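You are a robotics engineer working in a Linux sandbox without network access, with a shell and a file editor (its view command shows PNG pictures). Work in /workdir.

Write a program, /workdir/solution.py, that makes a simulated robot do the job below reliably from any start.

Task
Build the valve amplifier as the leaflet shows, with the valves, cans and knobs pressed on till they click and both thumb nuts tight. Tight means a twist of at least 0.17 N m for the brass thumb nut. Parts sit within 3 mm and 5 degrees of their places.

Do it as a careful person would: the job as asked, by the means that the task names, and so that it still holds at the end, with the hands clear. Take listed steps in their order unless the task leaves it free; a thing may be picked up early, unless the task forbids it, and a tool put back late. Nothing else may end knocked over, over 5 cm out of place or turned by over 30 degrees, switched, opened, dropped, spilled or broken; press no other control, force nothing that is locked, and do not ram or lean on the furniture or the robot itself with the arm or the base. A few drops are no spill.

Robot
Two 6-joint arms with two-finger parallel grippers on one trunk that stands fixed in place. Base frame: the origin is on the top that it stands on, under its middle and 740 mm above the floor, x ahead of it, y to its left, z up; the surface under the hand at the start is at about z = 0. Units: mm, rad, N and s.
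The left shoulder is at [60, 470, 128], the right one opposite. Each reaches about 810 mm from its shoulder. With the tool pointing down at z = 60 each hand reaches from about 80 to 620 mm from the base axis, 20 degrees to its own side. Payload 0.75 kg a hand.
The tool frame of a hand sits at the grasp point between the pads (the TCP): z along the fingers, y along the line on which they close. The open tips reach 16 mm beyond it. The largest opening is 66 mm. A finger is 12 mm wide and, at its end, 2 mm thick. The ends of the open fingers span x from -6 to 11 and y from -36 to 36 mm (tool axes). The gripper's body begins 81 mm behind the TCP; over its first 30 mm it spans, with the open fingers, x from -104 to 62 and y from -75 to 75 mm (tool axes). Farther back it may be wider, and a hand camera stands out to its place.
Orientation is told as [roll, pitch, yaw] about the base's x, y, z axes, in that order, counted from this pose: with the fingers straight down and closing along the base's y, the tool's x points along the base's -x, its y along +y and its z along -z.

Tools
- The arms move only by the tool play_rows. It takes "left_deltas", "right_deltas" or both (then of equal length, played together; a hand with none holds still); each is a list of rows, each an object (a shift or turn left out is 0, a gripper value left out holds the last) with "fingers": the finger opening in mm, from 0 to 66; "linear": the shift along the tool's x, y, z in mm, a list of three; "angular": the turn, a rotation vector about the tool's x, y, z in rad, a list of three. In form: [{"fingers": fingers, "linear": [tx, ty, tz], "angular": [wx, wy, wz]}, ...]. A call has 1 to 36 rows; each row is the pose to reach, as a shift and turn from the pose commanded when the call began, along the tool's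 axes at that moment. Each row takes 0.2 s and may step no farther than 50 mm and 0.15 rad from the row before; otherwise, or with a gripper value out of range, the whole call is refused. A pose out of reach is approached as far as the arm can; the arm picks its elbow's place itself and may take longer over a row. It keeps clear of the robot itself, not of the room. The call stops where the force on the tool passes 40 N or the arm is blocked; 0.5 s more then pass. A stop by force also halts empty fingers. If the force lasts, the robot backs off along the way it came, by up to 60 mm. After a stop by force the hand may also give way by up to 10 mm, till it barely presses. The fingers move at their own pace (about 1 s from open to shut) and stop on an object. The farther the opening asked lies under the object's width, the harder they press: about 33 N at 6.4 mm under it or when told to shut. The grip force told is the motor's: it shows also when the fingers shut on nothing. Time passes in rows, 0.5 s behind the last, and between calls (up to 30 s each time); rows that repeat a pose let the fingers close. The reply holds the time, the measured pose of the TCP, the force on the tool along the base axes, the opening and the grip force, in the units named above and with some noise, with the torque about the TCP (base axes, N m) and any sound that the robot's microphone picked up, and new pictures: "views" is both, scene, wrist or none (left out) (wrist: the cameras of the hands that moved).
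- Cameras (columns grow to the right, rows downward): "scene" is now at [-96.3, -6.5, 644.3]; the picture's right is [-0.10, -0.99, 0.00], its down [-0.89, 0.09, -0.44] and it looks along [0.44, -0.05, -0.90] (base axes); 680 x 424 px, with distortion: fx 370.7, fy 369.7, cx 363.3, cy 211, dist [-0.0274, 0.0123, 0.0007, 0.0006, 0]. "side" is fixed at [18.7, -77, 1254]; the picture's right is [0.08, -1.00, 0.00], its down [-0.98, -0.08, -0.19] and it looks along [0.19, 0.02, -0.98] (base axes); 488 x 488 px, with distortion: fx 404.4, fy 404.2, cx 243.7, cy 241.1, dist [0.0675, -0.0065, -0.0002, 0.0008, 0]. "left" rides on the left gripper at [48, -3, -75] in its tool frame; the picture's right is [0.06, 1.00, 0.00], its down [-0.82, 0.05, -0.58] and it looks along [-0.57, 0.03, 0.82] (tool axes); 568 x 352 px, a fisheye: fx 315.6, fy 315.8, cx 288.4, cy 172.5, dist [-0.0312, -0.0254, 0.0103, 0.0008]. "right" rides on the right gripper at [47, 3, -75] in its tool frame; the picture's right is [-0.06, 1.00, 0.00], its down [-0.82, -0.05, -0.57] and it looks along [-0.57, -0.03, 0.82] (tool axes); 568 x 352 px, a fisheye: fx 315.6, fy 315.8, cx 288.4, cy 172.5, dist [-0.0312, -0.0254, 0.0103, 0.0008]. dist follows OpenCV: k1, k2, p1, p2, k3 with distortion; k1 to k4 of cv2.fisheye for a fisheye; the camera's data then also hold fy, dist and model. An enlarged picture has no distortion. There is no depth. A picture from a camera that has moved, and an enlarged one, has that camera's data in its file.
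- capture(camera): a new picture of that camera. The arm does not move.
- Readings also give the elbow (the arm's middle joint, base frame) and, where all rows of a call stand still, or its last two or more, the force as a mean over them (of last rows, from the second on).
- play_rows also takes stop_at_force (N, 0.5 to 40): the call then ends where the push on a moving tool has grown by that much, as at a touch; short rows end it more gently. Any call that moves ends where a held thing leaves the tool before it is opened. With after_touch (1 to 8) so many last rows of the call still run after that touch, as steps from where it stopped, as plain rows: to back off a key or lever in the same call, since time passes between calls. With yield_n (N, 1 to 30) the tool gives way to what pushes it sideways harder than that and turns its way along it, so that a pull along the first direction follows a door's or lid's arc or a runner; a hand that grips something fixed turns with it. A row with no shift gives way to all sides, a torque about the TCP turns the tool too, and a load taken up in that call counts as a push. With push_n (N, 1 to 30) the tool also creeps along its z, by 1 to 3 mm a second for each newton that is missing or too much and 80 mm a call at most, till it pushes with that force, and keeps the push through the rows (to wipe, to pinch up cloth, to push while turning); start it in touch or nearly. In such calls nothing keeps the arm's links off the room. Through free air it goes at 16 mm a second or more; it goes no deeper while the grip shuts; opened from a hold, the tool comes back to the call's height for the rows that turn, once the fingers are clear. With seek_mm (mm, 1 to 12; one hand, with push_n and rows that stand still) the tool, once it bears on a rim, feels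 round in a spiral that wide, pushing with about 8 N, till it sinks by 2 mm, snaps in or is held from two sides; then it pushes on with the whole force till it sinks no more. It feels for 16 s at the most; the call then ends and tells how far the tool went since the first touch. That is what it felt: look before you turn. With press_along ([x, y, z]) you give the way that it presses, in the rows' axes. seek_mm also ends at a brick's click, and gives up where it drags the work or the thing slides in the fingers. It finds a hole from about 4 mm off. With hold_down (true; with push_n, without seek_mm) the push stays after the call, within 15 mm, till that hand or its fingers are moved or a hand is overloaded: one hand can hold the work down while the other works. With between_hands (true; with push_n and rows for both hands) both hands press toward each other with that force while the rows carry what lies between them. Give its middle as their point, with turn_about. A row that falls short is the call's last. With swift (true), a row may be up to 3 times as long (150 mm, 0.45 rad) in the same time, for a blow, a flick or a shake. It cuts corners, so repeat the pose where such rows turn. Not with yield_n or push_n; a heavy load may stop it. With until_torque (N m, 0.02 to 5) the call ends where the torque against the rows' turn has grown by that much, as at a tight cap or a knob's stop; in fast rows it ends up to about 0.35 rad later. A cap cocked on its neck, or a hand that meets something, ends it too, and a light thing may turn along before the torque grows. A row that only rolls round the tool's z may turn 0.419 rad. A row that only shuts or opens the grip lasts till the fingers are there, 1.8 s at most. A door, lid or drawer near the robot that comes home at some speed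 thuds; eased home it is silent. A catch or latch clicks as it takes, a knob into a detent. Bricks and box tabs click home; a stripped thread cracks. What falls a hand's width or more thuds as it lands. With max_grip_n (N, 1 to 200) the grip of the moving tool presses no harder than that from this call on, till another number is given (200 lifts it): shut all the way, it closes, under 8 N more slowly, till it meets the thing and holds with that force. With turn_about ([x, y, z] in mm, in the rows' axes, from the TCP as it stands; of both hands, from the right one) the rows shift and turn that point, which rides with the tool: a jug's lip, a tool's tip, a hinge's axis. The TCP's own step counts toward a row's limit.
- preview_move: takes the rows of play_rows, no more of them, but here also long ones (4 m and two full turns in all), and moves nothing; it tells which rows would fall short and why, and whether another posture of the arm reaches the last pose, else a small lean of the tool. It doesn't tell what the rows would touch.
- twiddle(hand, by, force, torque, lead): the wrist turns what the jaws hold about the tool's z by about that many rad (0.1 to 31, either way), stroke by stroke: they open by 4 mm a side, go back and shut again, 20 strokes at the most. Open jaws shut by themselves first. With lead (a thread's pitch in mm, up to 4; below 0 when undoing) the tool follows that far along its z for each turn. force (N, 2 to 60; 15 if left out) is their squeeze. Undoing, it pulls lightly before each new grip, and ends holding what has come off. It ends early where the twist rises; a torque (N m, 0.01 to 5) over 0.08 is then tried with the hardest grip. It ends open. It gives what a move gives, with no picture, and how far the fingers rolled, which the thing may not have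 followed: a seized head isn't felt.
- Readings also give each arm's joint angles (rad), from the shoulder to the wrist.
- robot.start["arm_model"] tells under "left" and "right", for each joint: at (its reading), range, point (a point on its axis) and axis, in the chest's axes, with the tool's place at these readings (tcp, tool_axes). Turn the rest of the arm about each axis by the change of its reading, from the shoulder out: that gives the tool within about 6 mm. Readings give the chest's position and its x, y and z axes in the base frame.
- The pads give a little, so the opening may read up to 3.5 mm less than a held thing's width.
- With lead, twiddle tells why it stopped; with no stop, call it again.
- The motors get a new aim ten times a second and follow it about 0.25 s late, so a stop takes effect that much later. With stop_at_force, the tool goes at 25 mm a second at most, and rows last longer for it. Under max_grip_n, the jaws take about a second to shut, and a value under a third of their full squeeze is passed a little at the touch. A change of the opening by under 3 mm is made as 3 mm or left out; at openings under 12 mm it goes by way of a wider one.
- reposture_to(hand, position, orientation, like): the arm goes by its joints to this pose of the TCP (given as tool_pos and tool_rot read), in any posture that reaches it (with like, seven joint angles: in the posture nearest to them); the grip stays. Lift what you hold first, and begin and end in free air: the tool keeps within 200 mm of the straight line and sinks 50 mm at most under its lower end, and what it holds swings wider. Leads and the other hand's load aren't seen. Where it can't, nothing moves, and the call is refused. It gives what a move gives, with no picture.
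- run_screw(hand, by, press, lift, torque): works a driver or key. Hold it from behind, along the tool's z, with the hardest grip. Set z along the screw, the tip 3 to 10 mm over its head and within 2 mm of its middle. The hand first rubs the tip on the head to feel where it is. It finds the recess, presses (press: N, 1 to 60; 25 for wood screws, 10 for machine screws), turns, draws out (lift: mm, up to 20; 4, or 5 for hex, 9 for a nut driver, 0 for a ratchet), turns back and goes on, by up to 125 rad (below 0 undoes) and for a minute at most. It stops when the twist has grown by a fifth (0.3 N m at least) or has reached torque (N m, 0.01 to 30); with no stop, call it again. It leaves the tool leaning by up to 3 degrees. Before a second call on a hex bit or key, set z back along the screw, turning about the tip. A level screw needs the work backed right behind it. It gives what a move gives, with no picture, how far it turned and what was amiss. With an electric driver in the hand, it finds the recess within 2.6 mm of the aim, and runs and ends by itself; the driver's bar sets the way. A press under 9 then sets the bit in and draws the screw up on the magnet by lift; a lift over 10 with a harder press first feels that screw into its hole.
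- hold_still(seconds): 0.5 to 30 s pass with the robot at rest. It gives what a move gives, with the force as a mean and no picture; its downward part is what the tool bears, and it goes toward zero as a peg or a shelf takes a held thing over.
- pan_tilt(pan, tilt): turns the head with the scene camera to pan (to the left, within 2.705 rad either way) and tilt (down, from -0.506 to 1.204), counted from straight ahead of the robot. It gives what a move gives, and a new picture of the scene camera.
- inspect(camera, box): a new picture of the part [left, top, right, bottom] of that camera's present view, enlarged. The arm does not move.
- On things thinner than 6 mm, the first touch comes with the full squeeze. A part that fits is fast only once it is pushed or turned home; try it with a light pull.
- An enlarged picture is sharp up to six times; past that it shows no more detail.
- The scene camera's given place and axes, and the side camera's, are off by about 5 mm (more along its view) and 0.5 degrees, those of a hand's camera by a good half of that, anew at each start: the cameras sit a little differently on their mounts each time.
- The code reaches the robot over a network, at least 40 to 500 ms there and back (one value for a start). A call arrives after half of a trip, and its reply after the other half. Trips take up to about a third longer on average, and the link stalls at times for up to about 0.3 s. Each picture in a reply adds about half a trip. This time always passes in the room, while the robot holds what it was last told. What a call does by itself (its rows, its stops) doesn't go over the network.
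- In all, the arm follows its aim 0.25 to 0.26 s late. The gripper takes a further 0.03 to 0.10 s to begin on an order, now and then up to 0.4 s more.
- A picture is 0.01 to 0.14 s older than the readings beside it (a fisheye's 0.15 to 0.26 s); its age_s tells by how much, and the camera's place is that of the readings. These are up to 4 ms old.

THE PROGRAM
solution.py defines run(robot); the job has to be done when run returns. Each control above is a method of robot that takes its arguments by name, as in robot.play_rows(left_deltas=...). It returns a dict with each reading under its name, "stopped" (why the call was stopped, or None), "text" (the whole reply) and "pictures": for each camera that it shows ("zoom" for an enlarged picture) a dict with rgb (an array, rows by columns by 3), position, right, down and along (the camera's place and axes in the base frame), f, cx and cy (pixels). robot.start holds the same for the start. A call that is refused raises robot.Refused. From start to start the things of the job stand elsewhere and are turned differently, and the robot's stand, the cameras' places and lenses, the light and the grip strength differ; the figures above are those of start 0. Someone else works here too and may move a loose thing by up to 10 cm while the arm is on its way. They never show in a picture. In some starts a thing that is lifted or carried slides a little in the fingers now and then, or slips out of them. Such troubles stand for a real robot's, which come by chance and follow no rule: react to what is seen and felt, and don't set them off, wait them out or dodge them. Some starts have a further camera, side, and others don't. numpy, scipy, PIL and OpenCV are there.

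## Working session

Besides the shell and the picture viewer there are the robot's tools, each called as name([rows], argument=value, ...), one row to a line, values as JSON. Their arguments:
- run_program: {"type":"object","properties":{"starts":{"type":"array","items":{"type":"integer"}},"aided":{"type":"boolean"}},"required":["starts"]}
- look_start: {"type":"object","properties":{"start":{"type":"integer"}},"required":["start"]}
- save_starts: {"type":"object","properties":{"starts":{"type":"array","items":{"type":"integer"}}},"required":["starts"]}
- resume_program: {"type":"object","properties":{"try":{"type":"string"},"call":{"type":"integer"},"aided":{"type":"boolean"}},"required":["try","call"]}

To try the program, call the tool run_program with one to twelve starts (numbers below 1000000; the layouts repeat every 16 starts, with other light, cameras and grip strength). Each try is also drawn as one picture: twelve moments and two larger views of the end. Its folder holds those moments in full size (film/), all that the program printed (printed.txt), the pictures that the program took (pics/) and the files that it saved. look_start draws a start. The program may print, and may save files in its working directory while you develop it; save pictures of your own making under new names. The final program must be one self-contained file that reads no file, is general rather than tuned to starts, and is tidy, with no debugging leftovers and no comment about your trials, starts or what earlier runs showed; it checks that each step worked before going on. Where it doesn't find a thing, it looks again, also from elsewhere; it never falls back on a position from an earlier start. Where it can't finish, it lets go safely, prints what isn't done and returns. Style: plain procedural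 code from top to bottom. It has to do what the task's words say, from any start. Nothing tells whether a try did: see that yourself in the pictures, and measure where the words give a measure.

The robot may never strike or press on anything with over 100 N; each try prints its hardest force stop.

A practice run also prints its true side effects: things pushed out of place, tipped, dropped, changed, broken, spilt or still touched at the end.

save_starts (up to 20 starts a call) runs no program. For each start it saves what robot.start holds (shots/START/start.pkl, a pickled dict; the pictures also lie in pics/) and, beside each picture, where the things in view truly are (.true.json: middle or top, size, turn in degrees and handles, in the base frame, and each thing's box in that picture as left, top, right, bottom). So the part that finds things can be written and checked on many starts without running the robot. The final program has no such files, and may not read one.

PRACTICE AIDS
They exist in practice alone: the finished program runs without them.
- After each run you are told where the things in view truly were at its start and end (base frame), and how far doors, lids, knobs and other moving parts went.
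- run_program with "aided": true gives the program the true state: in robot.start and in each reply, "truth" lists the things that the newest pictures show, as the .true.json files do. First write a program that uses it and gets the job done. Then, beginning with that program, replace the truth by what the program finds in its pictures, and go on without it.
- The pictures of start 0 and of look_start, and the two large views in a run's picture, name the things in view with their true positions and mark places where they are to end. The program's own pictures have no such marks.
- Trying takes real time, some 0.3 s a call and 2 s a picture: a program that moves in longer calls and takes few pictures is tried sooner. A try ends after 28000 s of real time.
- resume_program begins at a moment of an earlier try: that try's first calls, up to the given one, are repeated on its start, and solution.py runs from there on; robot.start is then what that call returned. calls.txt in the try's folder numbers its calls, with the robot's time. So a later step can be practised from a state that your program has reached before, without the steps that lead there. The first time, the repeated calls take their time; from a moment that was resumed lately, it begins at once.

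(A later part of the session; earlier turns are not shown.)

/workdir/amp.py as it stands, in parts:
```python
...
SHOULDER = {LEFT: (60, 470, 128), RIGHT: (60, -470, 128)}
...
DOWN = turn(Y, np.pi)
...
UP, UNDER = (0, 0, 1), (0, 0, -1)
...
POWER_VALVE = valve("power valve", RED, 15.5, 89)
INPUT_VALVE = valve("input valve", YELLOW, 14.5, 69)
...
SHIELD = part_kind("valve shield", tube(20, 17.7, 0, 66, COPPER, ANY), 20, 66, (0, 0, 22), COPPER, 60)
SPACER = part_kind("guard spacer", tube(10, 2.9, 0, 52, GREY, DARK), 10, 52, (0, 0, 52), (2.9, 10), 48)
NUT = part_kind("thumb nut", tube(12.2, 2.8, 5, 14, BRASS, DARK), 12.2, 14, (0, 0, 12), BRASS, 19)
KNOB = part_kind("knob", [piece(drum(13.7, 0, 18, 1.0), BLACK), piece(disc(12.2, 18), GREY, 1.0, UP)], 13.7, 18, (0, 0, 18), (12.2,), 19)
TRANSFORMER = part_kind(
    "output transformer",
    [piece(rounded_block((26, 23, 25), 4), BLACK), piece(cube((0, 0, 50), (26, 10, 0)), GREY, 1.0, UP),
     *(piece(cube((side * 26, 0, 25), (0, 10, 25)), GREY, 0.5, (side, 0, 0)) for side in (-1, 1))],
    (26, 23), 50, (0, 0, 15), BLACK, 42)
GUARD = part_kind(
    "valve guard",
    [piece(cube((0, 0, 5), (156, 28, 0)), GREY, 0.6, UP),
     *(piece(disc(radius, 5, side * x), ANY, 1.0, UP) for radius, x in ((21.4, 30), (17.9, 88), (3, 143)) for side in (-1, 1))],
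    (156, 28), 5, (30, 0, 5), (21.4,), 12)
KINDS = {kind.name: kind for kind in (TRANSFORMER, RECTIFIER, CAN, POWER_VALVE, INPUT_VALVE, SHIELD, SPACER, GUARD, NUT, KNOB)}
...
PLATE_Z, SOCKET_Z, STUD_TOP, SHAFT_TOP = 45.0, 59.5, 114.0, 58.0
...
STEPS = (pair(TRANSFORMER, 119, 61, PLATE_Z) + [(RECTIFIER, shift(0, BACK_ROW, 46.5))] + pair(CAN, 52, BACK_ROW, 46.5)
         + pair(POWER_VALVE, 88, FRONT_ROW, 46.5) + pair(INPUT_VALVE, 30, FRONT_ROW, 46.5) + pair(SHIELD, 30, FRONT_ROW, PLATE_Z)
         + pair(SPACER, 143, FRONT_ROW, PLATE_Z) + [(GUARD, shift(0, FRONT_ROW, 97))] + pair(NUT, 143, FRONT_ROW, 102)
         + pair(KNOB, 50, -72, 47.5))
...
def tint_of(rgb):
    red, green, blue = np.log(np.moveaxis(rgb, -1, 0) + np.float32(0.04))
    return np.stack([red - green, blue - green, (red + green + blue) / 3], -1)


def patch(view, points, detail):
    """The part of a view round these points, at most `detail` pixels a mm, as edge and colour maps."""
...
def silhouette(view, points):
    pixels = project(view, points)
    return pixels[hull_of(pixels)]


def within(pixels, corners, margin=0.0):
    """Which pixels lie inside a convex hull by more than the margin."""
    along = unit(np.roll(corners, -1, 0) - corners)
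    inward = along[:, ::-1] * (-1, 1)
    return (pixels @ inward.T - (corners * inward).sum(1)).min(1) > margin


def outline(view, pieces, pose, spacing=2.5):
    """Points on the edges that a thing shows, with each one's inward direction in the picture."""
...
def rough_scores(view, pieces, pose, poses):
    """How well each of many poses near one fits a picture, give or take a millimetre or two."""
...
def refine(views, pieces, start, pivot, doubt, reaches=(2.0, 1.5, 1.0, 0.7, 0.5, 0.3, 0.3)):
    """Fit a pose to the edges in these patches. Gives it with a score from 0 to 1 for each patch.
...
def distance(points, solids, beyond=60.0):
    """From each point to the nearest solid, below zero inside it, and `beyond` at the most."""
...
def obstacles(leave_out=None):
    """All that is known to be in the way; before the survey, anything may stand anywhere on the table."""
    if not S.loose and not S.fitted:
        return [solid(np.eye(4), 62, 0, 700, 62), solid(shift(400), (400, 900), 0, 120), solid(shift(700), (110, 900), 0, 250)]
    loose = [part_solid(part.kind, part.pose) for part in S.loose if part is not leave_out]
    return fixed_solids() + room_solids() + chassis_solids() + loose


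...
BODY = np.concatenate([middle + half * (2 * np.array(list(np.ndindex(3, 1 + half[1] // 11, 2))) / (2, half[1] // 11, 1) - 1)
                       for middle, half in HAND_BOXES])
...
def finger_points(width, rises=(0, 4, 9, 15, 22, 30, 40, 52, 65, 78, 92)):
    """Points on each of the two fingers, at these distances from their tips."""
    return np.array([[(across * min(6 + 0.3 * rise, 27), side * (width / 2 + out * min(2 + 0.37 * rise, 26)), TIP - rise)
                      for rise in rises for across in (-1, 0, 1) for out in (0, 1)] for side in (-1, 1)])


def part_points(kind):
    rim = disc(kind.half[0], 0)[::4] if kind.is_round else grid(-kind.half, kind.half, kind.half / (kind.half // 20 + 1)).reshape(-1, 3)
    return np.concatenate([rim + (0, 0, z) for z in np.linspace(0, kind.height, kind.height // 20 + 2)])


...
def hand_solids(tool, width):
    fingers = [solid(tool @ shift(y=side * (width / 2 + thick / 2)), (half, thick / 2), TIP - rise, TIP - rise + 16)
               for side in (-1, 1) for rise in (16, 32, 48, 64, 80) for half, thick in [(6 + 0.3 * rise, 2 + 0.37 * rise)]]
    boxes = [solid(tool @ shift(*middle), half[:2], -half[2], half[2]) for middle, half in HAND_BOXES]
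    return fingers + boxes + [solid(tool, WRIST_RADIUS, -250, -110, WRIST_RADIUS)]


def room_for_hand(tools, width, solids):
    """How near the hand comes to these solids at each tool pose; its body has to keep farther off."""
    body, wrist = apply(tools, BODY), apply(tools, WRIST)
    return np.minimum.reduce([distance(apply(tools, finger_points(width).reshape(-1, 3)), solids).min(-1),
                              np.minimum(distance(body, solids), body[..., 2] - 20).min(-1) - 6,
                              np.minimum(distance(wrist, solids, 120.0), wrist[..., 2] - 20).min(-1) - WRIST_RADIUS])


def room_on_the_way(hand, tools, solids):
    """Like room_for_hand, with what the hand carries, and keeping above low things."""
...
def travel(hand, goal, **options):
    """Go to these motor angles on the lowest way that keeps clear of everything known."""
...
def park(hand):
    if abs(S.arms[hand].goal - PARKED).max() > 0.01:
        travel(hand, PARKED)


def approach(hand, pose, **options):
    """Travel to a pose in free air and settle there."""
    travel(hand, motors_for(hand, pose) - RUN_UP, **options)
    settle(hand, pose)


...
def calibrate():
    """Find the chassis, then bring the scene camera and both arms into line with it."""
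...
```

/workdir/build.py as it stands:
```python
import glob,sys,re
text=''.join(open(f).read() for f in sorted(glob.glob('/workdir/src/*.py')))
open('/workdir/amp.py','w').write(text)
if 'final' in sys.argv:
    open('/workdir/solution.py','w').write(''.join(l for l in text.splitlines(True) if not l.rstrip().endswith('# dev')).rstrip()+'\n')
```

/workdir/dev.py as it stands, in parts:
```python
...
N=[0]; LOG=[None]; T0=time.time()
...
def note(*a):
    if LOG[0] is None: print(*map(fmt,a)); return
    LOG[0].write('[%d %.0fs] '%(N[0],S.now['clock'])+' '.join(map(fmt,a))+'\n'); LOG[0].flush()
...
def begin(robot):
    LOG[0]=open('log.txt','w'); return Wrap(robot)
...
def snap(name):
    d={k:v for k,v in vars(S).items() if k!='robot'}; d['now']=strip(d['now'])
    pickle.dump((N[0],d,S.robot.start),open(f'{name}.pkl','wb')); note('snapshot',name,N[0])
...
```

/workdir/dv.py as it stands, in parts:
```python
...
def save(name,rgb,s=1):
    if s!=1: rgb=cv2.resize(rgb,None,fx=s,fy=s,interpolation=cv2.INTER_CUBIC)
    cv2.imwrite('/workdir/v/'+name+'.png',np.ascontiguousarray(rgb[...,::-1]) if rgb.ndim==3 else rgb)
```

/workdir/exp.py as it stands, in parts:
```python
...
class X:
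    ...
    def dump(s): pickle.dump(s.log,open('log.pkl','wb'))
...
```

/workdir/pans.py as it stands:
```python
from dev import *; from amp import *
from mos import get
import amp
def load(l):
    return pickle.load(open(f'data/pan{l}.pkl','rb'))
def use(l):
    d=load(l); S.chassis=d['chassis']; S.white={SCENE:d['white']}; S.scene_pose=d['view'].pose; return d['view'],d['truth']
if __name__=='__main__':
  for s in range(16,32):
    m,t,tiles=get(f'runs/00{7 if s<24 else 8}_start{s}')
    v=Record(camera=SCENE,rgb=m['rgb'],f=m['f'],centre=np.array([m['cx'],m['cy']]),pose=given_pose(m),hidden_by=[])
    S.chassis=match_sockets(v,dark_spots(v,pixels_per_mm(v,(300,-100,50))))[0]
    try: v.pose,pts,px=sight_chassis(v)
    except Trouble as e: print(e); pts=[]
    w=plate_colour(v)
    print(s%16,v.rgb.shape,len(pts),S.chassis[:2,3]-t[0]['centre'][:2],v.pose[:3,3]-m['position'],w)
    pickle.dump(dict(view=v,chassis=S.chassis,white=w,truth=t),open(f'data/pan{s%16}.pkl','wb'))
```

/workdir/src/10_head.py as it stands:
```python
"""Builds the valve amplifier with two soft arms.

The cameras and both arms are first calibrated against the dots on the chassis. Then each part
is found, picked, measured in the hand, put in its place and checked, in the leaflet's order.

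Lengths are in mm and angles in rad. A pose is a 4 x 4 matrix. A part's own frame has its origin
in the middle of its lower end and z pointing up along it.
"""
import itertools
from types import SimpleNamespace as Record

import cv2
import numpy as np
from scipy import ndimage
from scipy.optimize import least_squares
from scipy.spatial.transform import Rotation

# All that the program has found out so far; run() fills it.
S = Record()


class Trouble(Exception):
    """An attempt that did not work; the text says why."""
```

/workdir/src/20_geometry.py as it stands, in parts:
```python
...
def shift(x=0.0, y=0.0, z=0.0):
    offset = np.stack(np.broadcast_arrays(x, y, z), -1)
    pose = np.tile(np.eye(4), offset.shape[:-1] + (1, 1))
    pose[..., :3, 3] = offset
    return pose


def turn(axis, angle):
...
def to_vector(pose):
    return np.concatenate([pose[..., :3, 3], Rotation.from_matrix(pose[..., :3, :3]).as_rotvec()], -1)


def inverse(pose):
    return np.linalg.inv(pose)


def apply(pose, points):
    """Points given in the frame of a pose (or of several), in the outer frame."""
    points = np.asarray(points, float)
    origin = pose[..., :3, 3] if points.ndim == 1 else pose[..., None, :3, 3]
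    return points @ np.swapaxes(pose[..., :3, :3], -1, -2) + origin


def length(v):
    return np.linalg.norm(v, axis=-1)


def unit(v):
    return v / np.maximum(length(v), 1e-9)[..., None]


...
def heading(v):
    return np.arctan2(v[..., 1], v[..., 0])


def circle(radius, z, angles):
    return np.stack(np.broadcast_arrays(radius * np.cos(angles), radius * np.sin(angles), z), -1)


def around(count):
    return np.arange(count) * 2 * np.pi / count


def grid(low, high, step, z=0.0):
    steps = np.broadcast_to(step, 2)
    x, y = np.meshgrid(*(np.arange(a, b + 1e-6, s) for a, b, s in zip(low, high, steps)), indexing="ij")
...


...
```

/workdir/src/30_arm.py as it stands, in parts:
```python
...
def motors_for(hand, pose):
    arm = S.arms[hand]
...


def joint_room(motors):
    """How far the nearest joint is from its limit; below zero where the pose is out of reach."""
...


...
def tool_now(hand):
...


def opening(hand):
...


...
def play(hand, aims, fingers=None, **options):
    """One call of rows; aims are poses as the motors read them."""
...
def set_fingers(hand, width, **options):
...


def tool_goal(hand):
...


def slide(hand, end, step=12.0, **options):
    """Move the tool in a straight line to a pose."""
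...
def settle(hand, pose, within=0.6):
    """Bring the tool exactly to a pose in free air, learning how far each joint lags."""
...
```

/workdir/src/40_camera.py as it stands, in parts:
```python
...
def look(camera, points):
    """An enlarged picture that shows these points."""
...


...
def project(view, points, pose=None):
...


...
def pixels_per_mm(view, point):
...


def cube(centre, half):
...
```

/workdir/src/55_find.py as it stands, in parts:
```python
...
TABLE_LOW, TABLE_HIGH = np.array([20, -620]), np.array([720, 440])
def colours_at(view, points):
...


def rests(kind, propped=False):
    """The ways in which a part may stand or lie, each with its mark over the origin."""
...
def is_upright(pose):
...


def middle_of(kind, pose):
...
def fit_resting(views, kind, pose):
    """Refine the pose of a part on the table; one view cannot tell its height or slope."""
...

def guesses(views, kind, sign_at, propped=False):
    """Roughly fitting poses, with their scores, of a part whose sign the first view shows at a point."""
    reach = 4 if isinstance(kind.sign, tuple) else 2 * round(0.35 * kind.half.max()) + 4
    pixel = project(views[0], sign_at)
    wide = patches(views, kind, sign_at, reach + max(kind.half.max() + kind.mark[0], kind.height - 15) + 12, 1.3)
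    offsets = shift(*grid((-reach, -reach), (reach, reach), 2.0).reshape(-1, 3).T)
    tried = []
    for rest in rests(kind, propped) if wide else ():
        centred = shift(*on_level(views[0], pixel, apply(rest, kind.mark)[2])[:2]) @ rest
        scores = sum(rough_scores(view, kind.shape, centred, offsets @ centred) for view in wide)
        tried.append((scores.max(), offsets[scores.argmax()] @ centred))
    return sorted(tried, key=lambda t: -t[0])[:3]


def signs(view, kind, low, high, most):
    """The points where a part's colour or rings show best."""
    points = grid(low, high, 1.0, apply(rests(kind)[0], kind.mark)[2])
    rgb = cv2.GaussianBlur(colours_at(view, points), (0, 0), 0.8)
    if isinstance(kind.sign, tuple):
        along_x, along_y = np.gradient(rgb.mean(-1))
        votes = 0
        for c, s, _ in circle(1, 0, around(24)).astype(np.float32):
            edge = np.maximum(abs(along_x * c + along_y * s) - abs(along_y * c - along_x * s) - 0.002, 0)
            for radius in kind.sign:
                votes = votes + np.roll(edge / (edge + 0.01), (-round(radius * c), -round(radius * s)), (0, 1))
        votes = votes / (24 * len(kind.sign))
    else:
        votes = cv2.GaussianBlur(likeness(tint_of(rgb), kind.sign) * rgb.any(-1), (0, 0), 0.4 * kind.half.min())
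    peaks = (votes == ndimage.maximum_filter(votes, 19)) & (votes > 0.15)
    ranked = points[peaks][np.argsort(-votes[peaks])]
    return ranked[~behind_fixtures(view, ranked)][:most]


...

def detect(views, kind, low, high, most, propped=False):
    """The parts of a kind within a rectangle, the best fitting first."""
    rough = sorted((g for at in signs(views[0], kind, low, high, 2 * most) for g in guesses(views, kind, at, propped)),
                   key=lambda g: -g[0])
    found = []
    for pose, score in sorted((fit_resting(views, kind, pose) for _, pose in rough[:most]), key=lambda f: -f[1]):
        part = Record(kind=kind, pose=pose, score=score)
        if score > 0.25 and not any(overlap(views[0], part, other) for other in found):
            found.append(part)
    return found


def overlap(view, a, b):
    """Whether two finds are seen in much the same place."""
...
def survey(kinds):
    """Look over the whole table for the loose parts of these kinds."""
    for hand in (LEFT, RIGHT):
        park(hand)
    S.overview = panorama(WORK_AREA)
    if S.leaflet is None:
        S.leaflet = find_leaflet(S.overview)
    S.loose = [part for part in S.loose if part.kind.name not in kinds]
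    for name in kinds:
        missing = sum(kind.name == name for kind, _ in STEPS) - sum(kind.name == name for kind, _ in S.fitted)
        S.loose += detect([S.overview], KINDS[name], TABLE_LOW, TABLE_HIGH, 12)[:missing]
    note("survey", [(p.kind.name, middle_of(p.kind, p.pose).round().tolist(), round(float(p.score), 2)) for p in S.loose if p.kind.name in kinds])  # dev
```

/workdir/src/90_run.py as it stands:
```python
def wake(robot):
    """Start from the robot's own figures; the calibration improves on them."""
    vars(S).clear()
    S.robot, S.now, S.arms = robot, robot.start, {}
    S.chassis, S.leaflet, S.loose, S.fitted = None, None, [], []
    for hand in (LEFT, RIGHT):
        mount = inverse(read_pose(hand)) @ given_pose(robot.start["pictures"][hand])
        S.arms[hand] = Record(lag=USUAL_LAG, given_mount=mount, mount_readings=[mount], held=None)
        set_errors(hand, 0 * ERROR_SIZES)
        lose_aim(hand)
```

View /workdir/v/a.png

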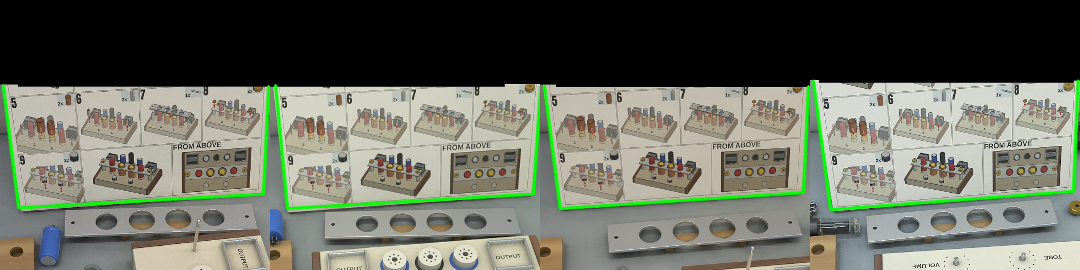

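```bash
cd /workdir && cat > src/60_pick.py <<'E'
# ---------------------------------------------------------------- picking up

BACK_OFF = 45.0
WIDE_OPEN = 66.0


def viewpoint(hand, point, towards, far, solids):
    """Motor angles from which the hand's camera sees a point from about this direction."""
    random, tries = np.random.default_rng(S.attempts), 800
    ways = unit(unit(np.array(towards, float)) + random.normal(size=(tries, 3)) * random.uniform(0, 0.4, (tries, 1)))
    tools = (shift(*point) @ turn(Z, heading(ways)) @ turn(Y, np.arccos(ways[:, 2])) @ shift(z=far) @ DOWN
             @ turn(Z, random.uniform(-np.pi, np.pi, tries)) @ turn(X, -0.17) @ inverse(S.arms[hand].mount))
    motors = motors_for(hand, tools)
    usable = joint_room(motors) > 0.03
    ways, tools, motors = ways[usable], tools[usable], motors[usable]
    sight = distance(point + ways[:, None] * np.arange(15, far, 12.0)[:, None], solids).min(-1)
    room = room_for_hand(tools, WIDE_OPEN, solids)
    cost = length(ways - unit(np.array(towards, float))) + 0.05 * abs(motors - S.arms[hand].goal).sum(1) + 0.02 * np.maximum(18 - sight, 0)
    if not (room > 22).any():
        raise Trouble(f"the {hand} hand has no room to look at the part")
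    return motors[np.where(room > 22, cost, np.inf).argmin()]


def look_at_part(hand, kind, pose, margin=22):
    points = apply(pose, part_points(kind))
    return look(hand, np.concatenate([points + step for step in cube((0, 0, 0), (margin, margin, 0))[::2]]))


def examine(hand, part):
    """Look at a loose part from above and from the side, and bring its pose up to date."""
    middle, solids = middle_of(part.kind, part.pose), obstacles(part)
    aside = np.cross(part.pose[:3, 2], UP) if not is_upright(part.pose) else unit((SHOULDER[hand] - middle) * (1, 1, 0))
    aside *= np.sign(aside @ (SHOULDER[hand] - middle))
    views = []
    for towards in (UP, UP + 0.8 * aside):
        travel(hand, viewpoint(hand, middle, towards, 190 + 0.8 * part.kind.half.max(), solids), fingers=WIDE_OPEN)
        set_fingers(hand, WIDE_OPEN)
        views.append(look_at_part(hand, part.kind, part.pose, 35))
    fits = [fit_resting(views, part.kind, pose) for _, pose in guesses(views, part.kind, apply(part.pose, part.kind.mark), close_up=True)]
    pose, score = max(fits, key=lambda f: f[1], default=(None, 0))
    note("examined", part.kind.name, score, middle_of(part.kind, pose), middle_of(part.kind, pose) - middle, pose[:3, 2]); seen("examine", views, part.kind, pose)  # dev
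    if score < 0.3:
        raise Trouble(f"the {part.kind.name} is not where it was seen")
    part.pose = pose
    return views


def not_table(view, points):
    """Which of these points a view shows in another colour than the table's."""
    off = tint_of(cv2.GaussianBlur(colours_at(view, points), (0, 0), 0.8)) - S.table_tint
    return (length(off[..., :2]) > 0.17) | (off[..., 2] < -0.9) | (off[..., 2] > 0.35)


def clutter_round(view, part):
    """Points of whatever lies round a part, from a view from above."""
    middle = middle_of(part.kind, part.pose)[:2]
    points = grid(middle - 70, middle + 70, 2.0, 18)
    pixels = project(view, points)
    taken = not_table(view, points) & colours_at(view, points).any(-1)
    for cover in [apply(part.pose, p.points) for p in part.kind.shape] + view.hidden_by:
        taken &= ~within(pixels.reshape(-1, 2), silhouette(view, cover), -3.5 * pixels_per_mm(view, points[35, 35])).reshape(taken.shape)
    return points[ndimage.binary_opening(taken)]


def grips(heights, turns, leans, offsets=(0,), flips=(0,)):
    """Tool poses in a part's frame: at a height, from a side, leaning from its axis, and held back."""
    height, side, lean, offset, flip = np.array(list(itertools.product(heights, turns, leans, offsets, flips))).T
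    return shift(z=height) @ turn(Z, side) @ turn(Y, lean) @ shift(z=offset) @ DOWN @ turn(Z, flip)


def width_at(kind, grip):
    if not kind.is_round:
        return 2 * abs(grip[..., :2, 1]) @ kind.half
    return np.where(grip[..., 2, 3] < 34, 2 * kind.half[0], kind.width)


def grip_choices(hand, kind, pose):
    """The grips worth trying, each with what it costs in mm of room."""
    if is_upright(pose) and hand == RIGHT:
        turns = around(24 if kind.is_round else 2 if kind.name == GUARD.name else 4)
        choices = grips([kind.grip], turns, (0, 0.13, -0.13, 0.26, -0.26))
        return choices, 25 * np.arccos(-choices[:, 2, 2].clip(-1, 1))
    upwards = heading(pose[2, :2])
    heights = np.arange(21, kind.height - 41, 4.0)
    choices = grips(heights, upwards + np.arange(-3, 4) * 0.2, np.pi / 2 + np.array([-0.2, 0, 0.2, 0.4]), (6, 10), (0, np.pi))
    return choices, 6 * np.arccos(-(pose @ choices)[:, 2, 2].clip(-1, 1)) + 0.05 * choices[:, 2, 3] + 5 * abs(choices[:, 2, 2])


def choose_grip(hand, part, clutter):
    """The best reachable grip, and how wide the fingers may open for it."""
    choices, cost = grip_choices(hand, part.kind, part.pose)
    tools = part.pose @ choices
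    reach = np.minimum(joint_room(motors_for(hand, tools)), joint_room(motors_for(hand, tools @ shift(z=-BACK_OFF))))
    choices, cost, tools, reach = (values[reach > 0] for values in (choices, cost, tools, reach))
    if not len(choices):
        raise Trouble(f"the {part.kind.name} is out of the {hand} hand's reach")
    widths, room, solids = width_at(part.kind, choices), np.zeros(len(choices)), obstacles(part)
    for width in np.unique(widths):
        alike = widths == width
        fingers = apply(tools[alike], finger_points(width + 8).reshape(-1, 3))
        beside = cKDTree(clutter[:, :2]).query(fingers[..., :2], distance_upper_bound=20)[0] if len(clutter) else 20
        room[alike] = np.minimum.reduce([room_for_hand(tools[alike], width + 8, solids), 20 * (fingers[..., 2].min(1) - 1.5),
                                         np.maximum(beside - 3, fingers[..., 2] - 30).min(1)])
    best = (np.minimum(room, 7) + 2 * np.minimum(room, 0) - cost - 20 * np.maximum(0.25 - reach, 0)
            - 0.3 * abs(motors_for(hand, tools) - S.arms[hand].goal).sum(1)).argmax()
    note("grip", hand, to_vector(choices[best] @ DOWN), "room", room[best], room.max(), "cost", cost[best], "reach", reach[best], len(clutter))  # dev
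    if room[best] < -8:
        raise Trouble(f"there is no room to grip the {part.kind.name}")
    return choices[best], min(widths[best] + 8 + np.clip(2 * room[best] - 4, 0, 8), WIDE_OPEN)


def check_grip(hand):
    held = S.arms[hand].held
    if not -5 < opening(hand) - width_at(held.kind, inverse(held.pose)) < 3:
        raise Trouble(f"the {hand} hand does not hold the {held.kind.name} as it should")


def close_on(hand, kind, pose):
    set_fingers(hand, 0)
    S.arms[hand].held = Record(kind=kind, pose=inverse(tool_now(hand)) @ pose)
    note("closed", hand, opening(hand), to_vector(S.arms[hand].held.pose @ DOWN))  # dev
    check_grip(hand)


def measure_held(hand):
    """Find how the part lies between the fingers; it may have slid or swung there."""
    check_grip(hand)
    held, tool = S.arms[hand].held, tool_now(hand)
    view = look_at_part(hand, held.kind, tool @ held.pose, 12)
    box = apply(tool @ held.pose, cube((0, 0, held.kind.height / 2), (*held.kind.half + 18, held.kind.height / 2 + 14)))
    wide, close = patch(view, box, 1.3), patch(view, box, 4.0)
    centred = held.pose.copy()
    centred[1, 3] -= middle_of(held.kind, held.pose)[1]
    slides = tool @ shift(*grid((-8, -8), (8, 12), 1.5).reshape(-1, 3).T[[0, 2, 1]])
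    tried = []
    for swing in np.arange(-0.4, 0.41, 0.05):
        swung = turn(Y, swing) @ centred
        scores = rough_scores(wide, held.kind.shape, tool @ swung, slides @ swung)
        tried.append((scores.max() - 0.05 * abs(swing), slides[scores.argmax()] @ swung))
    starts = [tool @ centred] + [pose for _, pose in sorted(tried, key=lambda t: -t[0])[:3]]
    pose, score = max((refine([close], held.kind.shape, start, tool, (3, 0.5, 3, 0.005, 0.08, 0.005)) for start in starts), key=lambda f: f[1][0])
    note("held", hand, score[0], to_vector(inverse(tool) @ pose @ inverse(held.pose))); seen("held", [view], held.kind, pose)  # dev
    if score[0] < 0.25:
        raise Trouble(f"the {held.kind.name} cannot be made out in the {hand} hand")
    held.pose = inverse(tool) @ pose


def pick(hand, part):
    kind = part.kind
    views = examine(hand, part)
    grip, width = choose_grip(hand, part, clutter_round(views[0], part))
    approach(hand, part.pose @ grip @ shift(z=-BACK_OFF))
    views.append(look_at_part(hand, kind, part.pose))
    before = part.pose  # dev
    part.pose, _ = fit_resting(views, kind, part.pose)
    score = fit_resting(views[-1:], kind, part.pose)[1]
    note("last look", score, middle_of(kind, part.pose) - middle_of(kind, before)); seen("last", views[-1:], kind, part.pose)  # dev
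    if score < 0.25:
        raise Trouble(f"the {kind.name} has been moved")
    set_fingers(hand, width)
    slide(hand, part.pose @ grip @ shift(z=-BACK_OFF + 8))
    slide(hand, part.pose @ grip, stop_at_force=12)
    miss = to_vector(inverse(part.pose @ grip) @ tool_now(hand))
    note("descended", miss[:3], 1000 * miss[3:], S.now["stopped"])  # dev
    if miss[2] < -4:
        raise Trouble(f"the fingers met something before they were round the {kind.name}")
    close_on(hand, kind, part.pose)
    S.loose = [other for other in S.loose if other is not part]
    slide(hand, shift(z=BACK_OFF) @ tool_goal(hand))
    measure_held(hand)


def meeting_poses(held):
    """Tool poses of both hands for passing a part from the left hand to the right one's fitting grip."""
    choices = grips([held.kind.grip], around(16), (0,))
    giver = hand_solids(inverse(held.pose), opening(LEFT) + 14)
    taker = np.concatenate([finger_points(held.kind.width + 14).reshape(-1, 3), BODY])
    gaps = distance(apply(choices, taker), giver).min(-1)
    random, tries = np.random.default_rng(S.attempts), 3000
    chosen = random.choice(np.argsort(-np.minimum(gaps, 12))[:6], tries)
    lefts = (shift(*random.uniform((180, -40, 70), (400, 180, 190), (tries, 3)).T) @ turn(Z, random.normal(np.pi / 2, 0.6, tries))
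             @ turn(Y, random.uniform(0.3, 1.3, tries)) @ DOWN @ turn(Z, random.uniform(-np.pi, np.pi, tries)))
    rights = lefts @ held.pose @ choices[chosen]
    reach = np.minimum.reduce([joint_room(motors_for(hand, tools @ shift(z=-back)))
                               for hand, tools in ((LEFT, lefts), (RIGHT, rights)) for back in (0, BACK_OFF)])
    lefts, rights, gaps, reach = (values[reach > 0.05] for values in (lefts, rights, gaps[chosen], reach))
    room = np.minimum(room_on_the_way(LEFT, lefts, obstacles()), room_for_hand(rights, WIDE_OPEN, obstacles()))
    twist = abs(motors_for(LEFT, lefts)[:, 3]) + abs(motors_for(RIGHT, rights)[:, 3])
    worth = np.minimum(room, 35) + 3 * np.minimum(gaps, 12) + 30 * np.minimum(reach, 0.3) - 0.08 * lefts[:, 2, 3] - 3 * twist
    if not len(worth) or gaps[worth.argmax()] < 2 or room[worth.argmax()] < 15:
        raise Trouble(f"the hands cannot meet over the {held.kind.name}")
    best = worth.argmax()
    note("meeting", len(worth), lefts[best][:3, 3], lefts[best][:3, 2], rights[best][:3, 2], "gap", gaps[best], "room", room[best], reach[best], twist[best])  # dev
    return lefts[best], choices[chosen[0]] @ np.eye(4) if False else inverse(lefts[best] @ held.pose) @ rights[best]


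def hand_over():
    held = S.arms[LEFT].held
    left, grip = meeting_poses(held)
    approach(LEFT, left)
    measure_held(LEFT)
    pose = tool_now(LEFT) @ held.pose
    travel(RIGHT, motors_for(RIGHT, pose @ grip @ shift(z=-BACK_OFF - 40)), fingers=WIDE_OPEN)
    settle(RIGHT, pose @ grip @ shift(z=-BACK_OFF))
    view = look_at_part(RIGHT, held.kind, pose)
    close = patch(view, cube(middle_of(held.kind, pose), held.kind.height / 2 + 15), 4.0)
    before = pose  # dev
    pose, score = refine([close], held.kind.shape, pose, pose @ grip, (2, 2, 1.5, 0.02, 0.02, 0.005), (3, 2, 1.5, 1, 0.7, 0.5, 0.3))
    note("right sees", score[0], to_vector(inverse(before @ grip) @ pose @ grip)); seen("meet", [view], held.kind, pose)  # dev
    check_grip(LEFT)
    set_fingers(RIGHT, held.kind.width + 14)
    settle(RIGHT, pose @ grip @ shift(z=-BACK_OFF + 8))
    slide(RIGHT, pose @ grip, stop_at_force=12)
    miss = to_vector(inverse(pose @ grip) @ tool_now(RIGHT))
    note("reached", miss[:3], 1000 * miss[3:], S.now["stopped"])  # dev
    if miss[2] < -5:
        raise Trouble("the right hand did not get round the part")
    close_on(RIGHT, held.kind, pose)
    set_fingers(LEFT, opening(LEFT) + 14)
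    S.arms[LEFT].held = None
    slide(LEFT, tool_goal(LEFT) @ shift(z=-BACK_OFF))
    park(LEFT)
    measure_held(RIGHT)


def fetch(kind):
    """Get a part of this kind into the right hand, held from above."""
    part = max((part for part in S.loose if part.kind.name == kind.name), key=lambda part: part.score)
    hand = RIGHT if is_upright(part.pose) else LEFT
    pick(hand, part)
    if hand == LEFT:
        hand_over()


E
sed -i 's/return lefts\[best\], choices\[chosen\[0\]\] @ np.eye(4) if False else /return lefts[best], /' src/60_pick.py
cat > src/70_seat.py <<'E'
# ---------------------------------------------------------------- fitting the parts

def entry_depth(kind, seat):
    """How far above its seat a part first meets what it slides into or over."""
    if kind.plugs_in:
        return SOCKET_Z - seat[2, 3]
    top = {TRANSFORMER.name: 55, SHIELD.name: 46.5 + INPUT_VALVE.height, SPACER.name: STUD_TOP, NUT.name: STUD_TOP,
           GUARD.name: 46.5 + POWER_VALVE.height, KNOB.name: SHAFT_TOP}
    return top[kind.name] - seat[2, 3]


def best_turn(seat):
    """The seat in the base frame, turned about its axis so that the hand has most room there."""
    held = S.arms[RIGHT].held
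    places = S.chassis @ seat @ turn(Z, around(36 if held.kind.is_round else 2))
    tools = places @ inverse(held.pose)
    motors = motors_for(RIGHT, tools)
    room = room_for_hand(tools, opening(RIGHT) + 12, obstacles())
    worth = np.minimum(room, 15) - 100 * np.maximum(0.3 - joint_room(motors), 0) - np.nan_to_num(abs(motors[:, 5] - S.arms[RIGHT].goal[5]))
    note("turn", room[worth.argmax()], motors[worth.argmax()])  # dev
    return places[worth.argmax()]


def height_over(place):
    """Where the held part's lower end is, seen from its seat."""
    return (inverse(place) @ tool_now(RIGHT) @ S.arms[RIGHT].held.pose)[:3, 3]


def hover(kind, seat):
    held, place = S.arms[RIGHT].held, best_turn(seat)
    above = shift(z=entry_depth(kind, seat) + 8) @ place
    approach(RIGHT, shift(z=15) @ above @ inverse(held.pose))
    measure_held(RIGHT)
    settle(RIGHT, above @ inverse(held.pose), 0.4)
    return place


def lower(place):
    held = S.arms[RIGHT].held
    slide(RIGHT, shift(z=-3) @ place @ inverse(held.pose), stop_at_force=10)
    note("lowered", height_over(place), S.now["stopped"], S.now["right_contact_force"])  # dev


def push(place, force, seconds=2.0, **options):
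    down = inverse(tool_now(RIGHT))[:3, :3] @ UNDER
    play(RIGHT, np.repeat(S.arms[RIGHT].aim[None], int(seconds * 5), 0), push_n=force, press_along=down.tolist(), **options)
    note("pushed", force, options, height_over(place), S.now["stopped"], S.now["right_contact_force"], opening(RIGHT))  # dev


def let_go(hand, spread=12):
    set_fingers(hand, min(opening(hand) + spread, WIDE_OPEN))
    S.arms[hand].held = None
    slide(hand, shift(z=BACK_OFF) @ tool_goal(hand))


def fit(kind, seat):
    place = hover(kind, seat)
    lower(place)
    if height_over(place)[2] > 3:
        push(place, 12, seek_mm=4)
    if kind.plugs_in or kind.name == KNOB.name:
        push(place, 28)
    let_go(RIGHT)
    S.fitted.append((kind, seat))


E
python3 - <<'E'
p='/workdir/src/55_find.py'; s=open(p).read()
s=s.replace('''def guesses(views, kind, sign_at, propped=False):''','''def guesses(views, kind, sign_at, close_up=False):''')
s=s.replace('''    reach = 4 if isinstance(kind.sign, tuple) else 2 * round(0.35 * kind.half.max()) + 4
''','''    reach = 14 if close_up else 4 if isinstance(kind.sign, tuple) else 2 * round(0.35 * kind.half.max()) + 4
''').replace("for rest in rests(kind, propped) if wide","for rest in rests(kind, propped=close_up) if wide")
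s=s.replace("def detect(views, kind, low, high, most, propped=False):","def detect(view, kind):")
s=s.replace('''    """The parts of a kind within a rectangle, the best fitting first."""
    rough = sorted((g for at in signs(views[0], kind, low, high, 2 * most) for g in guesses(views, kind, at, propped)),
                   key=lambda g: -g[0])
''','''    """The loose parts of a kind, the best fitting first."""
    rough = sorted((guess for at in signs(view, kind) for guess in guesses([view], kind, at)), key=lambda g: -g[0])
''').replace("(fit_resting(views, kind, pose) for _, pose in rough[:most])","(fit_resting([view], kind, pose) for _, pose in rough[:12])").replace("overlap(views[0], part","overlap(view, part")
s=s.replace("def signs(view, kind, low, high, most):","def signs(view, kind):").replace("points = grid(low, high, 1.0,","points = grid(TABLE_LOW, TABLE_HIGH, 1.0,").replace("ranked)][:most]","ranked)][:18]")
s=s.replace("detect([S.overview], KINDS[name], TABLE_LOW, TABLE_HIGH, 12)","detect(S.overview, KINDS[name])")
s=s.replace('''    if S.leaflet is None:
        S.leaflet = find''','''    S.table_tint = np.median(tint_of(colours_at(S.overview, grid((100, -500), (520, 330), 10))), (0, 1))
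    if S.leaflet is None:
        S.leaflet = find''')
open(p,'w').write(s)
p='/workdir/src/10_head.py'; s=open(p).read()
s=s.replace("from scipy.spatial.transform","from scipy.spatial import cKDTree\nfrom scipy.spatial.transform")
open(p,'w').write(s)
p='/workdir/src/90_run.py'; s=open(p).read()
s=s.replace("S.chassis, S.leaflet, S.loose, S.fitted = None, None, [], []","S.chassis, S.leaflet, S.loose, S.fitted, S.attempts = None, None, [], [], 0")
open(p,'w').write(s)
p='/workdir/dev.py'; s=open(p).read()
s=s.replace("d={k:v for k,v in vars(S).items() if k!='robot'}","d={k:v for k,v in vars(S).items() if k not in('robot','overview')}")
s+='''
def crop(view,pts,size=220,margin=12,gam=.75,marks=()):
    px=amp.project(view,pts); m=margin*amp.pixels_per_mm(view,np.mean(pts,0))
    lo,hi=np.maximum(px.min(0)-m,0),np.minimum(px.max(0)+m,view.rgb.shape[1::-1]); k=size/max((hi-lo).max(),9); lo=(lo+hi)/2-size/2/k
    im=cv2.GaussianBlur(view.rgb,(0,0),max(.4/k,.1)) if k<1 else view.rgb
    im=cv2.warpAffine(im,np.c_[k*np.eye(2),-k*lo],(size,size),flags=cv2.INTER_CUBIC); im=(255*np.clip(im/220,0,1)**gam).astype(np.uint8)
    for P,col in marks:
        if len(P):
            for p in (amp.project(view,P)-lo)*k: cv2.circle(im,tuple(int(np.clip(a,-999,9999)*16) for a in p),13,col,-1,cv2.LINE_AA,4)
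    return im
def line(view,pieces,pose):
    v=amp.Record(**vars(view)); v.tint=view.rgb; return amp.apply(pose,amp.outline(v,pieces,pose).points)
def draw(view,kind,pose,size=220,margin=10,text=''):
    im=crop(view,amp.apply(pose,np.concatenate([p.points for p in kind.shape])),size,margin,marks=[(line(view,kind.shape,pose),(0,255,0))])
    cv2.putText(im,text,(2,12),0,.45,(255,0,255)); return im
import os
def seen(name,views,kind,pose):
    if LOG[0] is None or pose is None: return
    os.makedirs('seen',exist_ok=True)
    for i,v in enumerate(views):
        cv2.imwrite(f'seen/{N[0]:04d}_{name}{i}.jpg',draw(v,kind,pose,300,14,f'{N[0]} {name} {v.camera}')[...,::-1])
    pickle.dump(([amp.Record(**{**vars(v),'rgb':cv2.imencode('.jpg',v.rgb,[1,97])[1]}) for v in views],kind.name,pose,S.white,getattr(S,'table_tint',None)),open(f'seen/{N[0]:04d}_{name}.pkl','wb'))
amp.seen=seen
def unseen(path):
    views,name,pose,S.white,S.table_tint=pickle.load(open(path,'rb'))
    for v in views: v.rgb=cv2.imdecode(v.rgb,1)
    return views,amp.KINDS[name],pose
def truth(name,near=None):
    ts=[t for t in S.robot.truth or [] if name in t['name']]
    if near is not None and ts:
        d=S.chassis0[:3,3]-[*S.robot.start['truth'][0]['centre'][:2],0]; ts=[min(ts,key=lambda t:amp.length(t['centre']+d-near))]
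    return [(t['centre'],t['tilt']) for t in ts]
'''
open(p,'w').write(s)
E
cat > vis.py <<'E'
from pans import *
from dv import save
def sheet(ims,cols,name='a'):
    ims=list(ims)
    while len(ims)%cols: ims.append(ims[0]*0)
    save(name,np.vstack([np.hstack(ims[i:i+cols]) for i in range(0,len(ims),cols)]))
E
cat > sh.py <<'E'
"""sh.py size cols files...: contact sheet"""
import sys,cv2,numpy as np,os
if os.path.exists('/workdir/v/a.png'): os.remove('/workdir/v/a.png')
size,cols=int(sys.argv[1]),int(sys.argv[2]); ims=[]
for f in sys.argv[3:]:
    im=cv2.imread(f); k=size/max(im.shape[:2]); im=cv2.resize(im,None,fx=k,fy=k,interpolation=cv2.INTER_AREA); ims.append(im)
H=max(i.shape[0] for i in ims); ims=[cv2.copyMakeBorder(i,0,H-i.shape[0],0,size-i.shape[1],0) for i in ims]
while len(ims)%cols: ims.append(ims[0]*0)
cv2.imwrite('/workdir/v/a.png',np.vstack([np.hstack(ims[i:i+cols]) for i in range(0,len(ims),cols)]))
E
python3 build.py
cat > solution.py <<'E'
import sys; sys.path.insert(0,'/workdir')
from dev import *; from amp import *
def run(robot):
    wake(begin(robot))
    for h in (LEFT,RIGHT): park(h)
    calibrate(); S.chassis0=S.chassis; survey(list(KINDS)); snap('s0')
    try:
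        for i,(kind,seat) in enumerate(STEPS[:4]):
            note('=====',i,kind.name)
            fetch(kind); snap(f'h{i}'); fit(kind,seat); snap(f's{i+1}')
    except Exception: note(traceback.format_exc())
    print(time.time()-T0)
E
echo ok
```

```text
ok
```

run_program(starts=[2])

```text
start 2: the program ran to its end; ended at 167 s after 80 calls; force stops 0; side effects: amp iron1 is still touched; picture: runs/010_start2/film.png
truly, at the start (base frame, mm): amplifier chassis middle [329.0, -108.0, 57.0], turned -92.0 degrees; valve guard middle [478.0, -100.0, 19.0], turned -90.0 degrees; output transformer middle [484.0, -315.0, 25.0], turned 56.0 degrees; valve shield middle [315.0, -485.0, 33.0], turned 23.0 degrees; guard spacer middle [124.0, -214.0, 26.0], turned -19.0 degrees; output transformer middle [544.0, -443.0, 25.0], turned -120.0 degrees; valve shield middle [356.0, -365.0, 33.0], turned 2.0 degrees; guard spacer middle [180.0, -102.0, 26.0], turned -26.0 degrees; rectifier valve middle [328.0, 325.0, 16.0], turned 164.0 degrees; capacitor can middle [105.0, 128.0, 15.0], turned 137.0 degrees; capacitor can middle [506.0, 143.0, 15.0], turned 98.0 degrees; input valve middle [495.0, 234.0, 15.0], turned 172.0 degrees; input valve middle [475.0, 351.0, 15.0], turned 102.0 degrees; power valve middle [497.0, 172.0, 45.0], turned -10.0 degrees; power valve middle [191.0, 280.0, 15.0], turned 92.0 degrees; brass thumb nut middle [51.0, -332.0, 7.0], turned 162.0 degrees
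truly, at the end (base frame, mm): amplifier chassis middle [329.0, -108.0, 57.0], turned -92.0 degrees; valve guard middle [478.0, -100.0, 19.0], turned -90.0 degrees; output transformer middle [484.0, -315.0, 25.0], turned 56.0 degrees; valve shield middle [315.0, -485.0, 33.0], turned 23.0 degrees; guard spacer middle [124.0, -214.0, 26.0], turned -19.0 degrees; output transformer middle [542.0, -443.0, 58.0], turned -120.0 degrees; valve shield middle [356.0, -365.0, 33.0], turned 2.0 degrees; guard spacer middle [180.0, -102.0, 26.0], turned -26.0 degrees; rectifier valve middle [328.0, 325.0, 16.0], turned 164.0 degrees; capacitor can middle [105.0, 128.0, 15.0], turned 137.0 degrees; capacitor can middle [506.0, 143.0, 15.0], turned 98.0 degrees; input valve middle [495.0, 234.0, 15.0], turned 172.0 degrees; input valve middle [475.0, 351.0, 15.0], turned 102.0 degrees; power valve middle [497.0, 172.0, 45.0], turned -10.0 degrees; power valve middle [191.0, 280.0, 15.0], turned 92.0 degrees; brass thumb nut middle [51.0, -332.0, 7.0], turned 162.0 degrees
  r = _umath_linalg.det(a, signature=signature)
112.10115146636963
```

```bash
cd /workdir/runs/010_start2 && grep -v "settle\|travel" log.txt | cut -c1-260 | tail -22; grep "settle\|travel" log.txt | tail -6; tail -12 acts.txt | cut -c1-250; python3 ../../sh.py 260 4 seen/*.jpg
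```

```text
  File "/workdir/amp.py", line 1354, in fit
    place = hover(kind, seat)
  File "/workdir/amp.py", line 1329, in hover
    approach(RIGHT, shift(z=15) @ above @ inverse(held.pose))
    ~~~~~~~~^^^^^^^^^^^^^^^^^^^^^^^^^^^^^^^^^^^^^^^^^^^^^^^^^
  File "/workdir/amp.py", line 765, in approach
    ~~~~~~^^^^^^^^^^^^^^^^^^^^^^^^^^^^^^^^^^^^^^^^^^^^^^^^^^
    if follow(hand, [*way, goal], **options)["stopped"]:
       ~~~~~~^^^^^^^^^^^^^^^^^^^^^^^^^^^^^^^
  File "/workdir/amp.py", line 229, in follow
    moves = to_vector(inverse(fine[:-1]) @ fine[1:])
  File "/workdir/amp.py", line 60, in to_vector
    return np.concatenate([pose[..., :3, 3], Rotation.from_matrix(pose[..., :3, :3]).as_rotvec()], -1)
                                             ~~~~~~~~~~~~~~~~~~~~^^^^^^^^^^^^^^^^^^^
  File "scipy/spatial/transform/_rotation.pyx", line 1159, in scipy.spatial.transform._rotation.Rotation.from_matrix
    u, s, vh = gufunc(a, signature=signature)
               ~~~~~~^^^^^^^^^^^^^^^^^^^^^^^^
    raise LinAlgError("SVD did not converge")
numpy.linalg.LinAlgError: SVD did not converge

[71 153s]    settle right [1.   0.12 0.1 ] [-0.57 -6.44 11.18  1.11 -8.87 -4.77]
[72 155s]    settle right [ 0.28  0.92 -0.69] [-2.01 -1.79  0.68  0.4   1.14 -0.12]
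[73 157s]    settle right [-0.81 -0.3   1.3 ] [ 2.05  3.49 -1.43 -3.83 -2.91  0.84]
[80 166s]   travel right [nan nan nan] ways 13 lack nan [21.51   nan]
    travel(hand, motors_for(hand, pose) - RUN_UP, **options)
  File "/workdir/amp.py", line 754, in travel
69 play_rows {'right_deltas': 5} t=148.6 p=[546.5, -450.0, 98.2] F=[-5.7, -0.6, -0.6] w=65.9 g=0.0 stop=None right joints allow a turn about the tool's z of: [2.443, -3.491]
70 play_rows {'right_deltas': 6} t=150.7 p=[544.6, -443.0, 84.7] F=[1.2, 0.4, 1.8] w=65.9 g=0.1 stop=None right joints allow a turn about the tool's z of: [2.443, -3.491]
71 play_rows {'right_deltas': 6} t=152.8 p=[545.8, -444.0, 87.1] F=[0.0, -0.5, 1.4] w=65.9 g=0.0 stop=None right joints allow a turn about the tool's z of: [2.443, -3.491]
72 play_rows {'right_deltas': 6} t=154.9 p=[545.1, -443.2, 86.3] F=[1.4, 0.7, 2.3] w=65.9 g=0.1 stop=None right joints allow a turn about the tool's z of: [2.443, -3.491]
73 play_rows {'right_deltas': 6} t=157.0 p=[544.0, -444.4, 88.3] F=[0.9, 0.0, 1.3] w=65.9 g=0.0 stop=None right joints allow a turn about the tool's z of: [2.443, -3.491]
74 inspect {'camera': 'right', 'box': [141, 0, 435, 215]}
75 play_rows {'right_deltas': 1, 'fingers': 66.0} t=158.9 p=[543.8, -444.1, 87.8] F=[0.9, -0.1, 1.2] w=65.9 g=0.0 stop=None right joints allow a turn about the tool's z of: [2.443, -3.491]
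76 play_rows {'right_deltas': 2} t=160.2 p=[544.9, -443.8, 79.1] F=[1.6, -0.2, 1.7] w=65.9 g=0.1 stop=None right joints allow a turn about the tool's z of: [2.443, -3.491]
77 play_rows {'right_deltas': 5, 'stop_at_force': 12} t=162.7 p=[543.1, -444.0, 42.0] F=[0.8, -0.3, 2.0] w=65.9 g=0.0 stop=None right joints allow a turn about the tool's z of: [2.443, -3.491]
78 play_rows {'right_deltas': 1, 'fingers': 0.0} t=164.5 p=[543.0, -443.8, 41.7] F=[-4.6, -0.8, 4.4] w=51.8 g=28.8 stop=None right joints allow a turn about the tool's z of: [2.443, -3.491]
79 play_rows {'right_deltas': 5} t=166.3 p=[541.7, -443.3, 74.7] F=[0.2, 0.3, -5.9] w=51.8 g=29.1 stop=None right joints allow a turn about the tool's z of: [2.443, -3.491]
80 inspect {'camera': 'right', 'box': [116, 4, 463, 276]}
```

View /workdir/v/a.png

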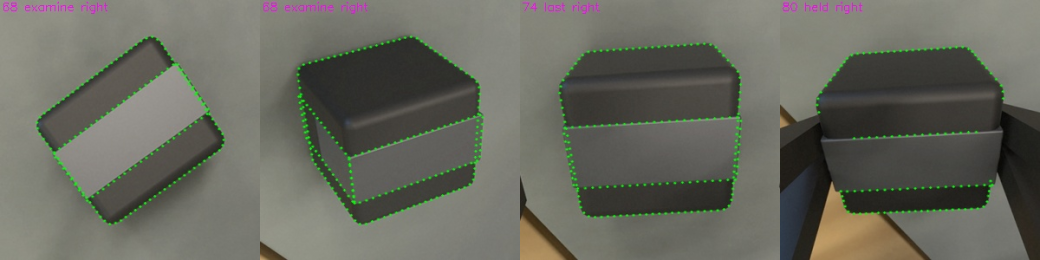

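```bash
cd /workdir && wc -l src/*.py | tr '\n' ' '; cd runs/010_start2 && grep -v "settle\|travel" log.txt | cut -c1-260 | head -14
```

```text
   26 src/10_head.py    83 src/20_geometry.py   167 src/30_arm.py    92 src/40_camera.py   101 src/44_shapes.py   148 src/46_fit.py   151 src/48_world.py   157 src/50_calibrate.py   138 src/55_find.py   234 src/60_pick.py    66 src/70_seat.py    10 src/90_run.py  1373 total [34 65s] calibrated right 9 0.17 [ 0.34 -0.6   0.53  0.04 -1.89 -0.01] [-1.36 -3.48 -1.56 -0.    0.   -0.  ]
[53 105s] calibrated left 9 0.11 [-0.28 -0.65  0.25  1.62 -0.39 -0.09] [-2.64 -5.55 -1.28 -0.    0.01 -0.  ]
[62 105s] leaflet 0.75 [ 548. -100.] -0.03
[62 105s] survey [('output transformer', [548.0, -445.0, 25.0], 0.73), ('output transformer', [487.0, -316.0, 25.0], 0.67), ('rectifier valve', [327.0, 324.0, 16.0], 0.46), ('capacitor can', [105.0, 125.0, 15.0], 0.7), ('capacitor can', [508.0, 142.0, 15.0], 0
[62 105s] snapshot s0 62
[62 105s] ===== 0 output transformer
[68 146s] examined output transformer 0.64 [ 547.8  -444.12   26.33] [-0.19  0.71  1.31] [0. 0. 1.]
[68 146s] grip right [ 0.    0.   42.   -0.   -0.   -1.57] room 17.00 17.00 cost 0.00 reach 0.60 0
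[74 157s] last look 0.63 [-0.14  0.    0.09]
[77 163s] descended [ 1.2  -0.71  0.01] [-0.79  4.51 -0.11] None
[78 164s] closed right 51.80 [-1.58  0.55 41.68  0.   -0.   -1.57]
[80 166s] held right 0.70 [-0.21 -0.98  0.09 -0.   -0.   -0.  ]
[80 166s] snapshot h0 80
[80 166s] turn 19.33 [0.95  nan  nan  nan  nan  nan]
```

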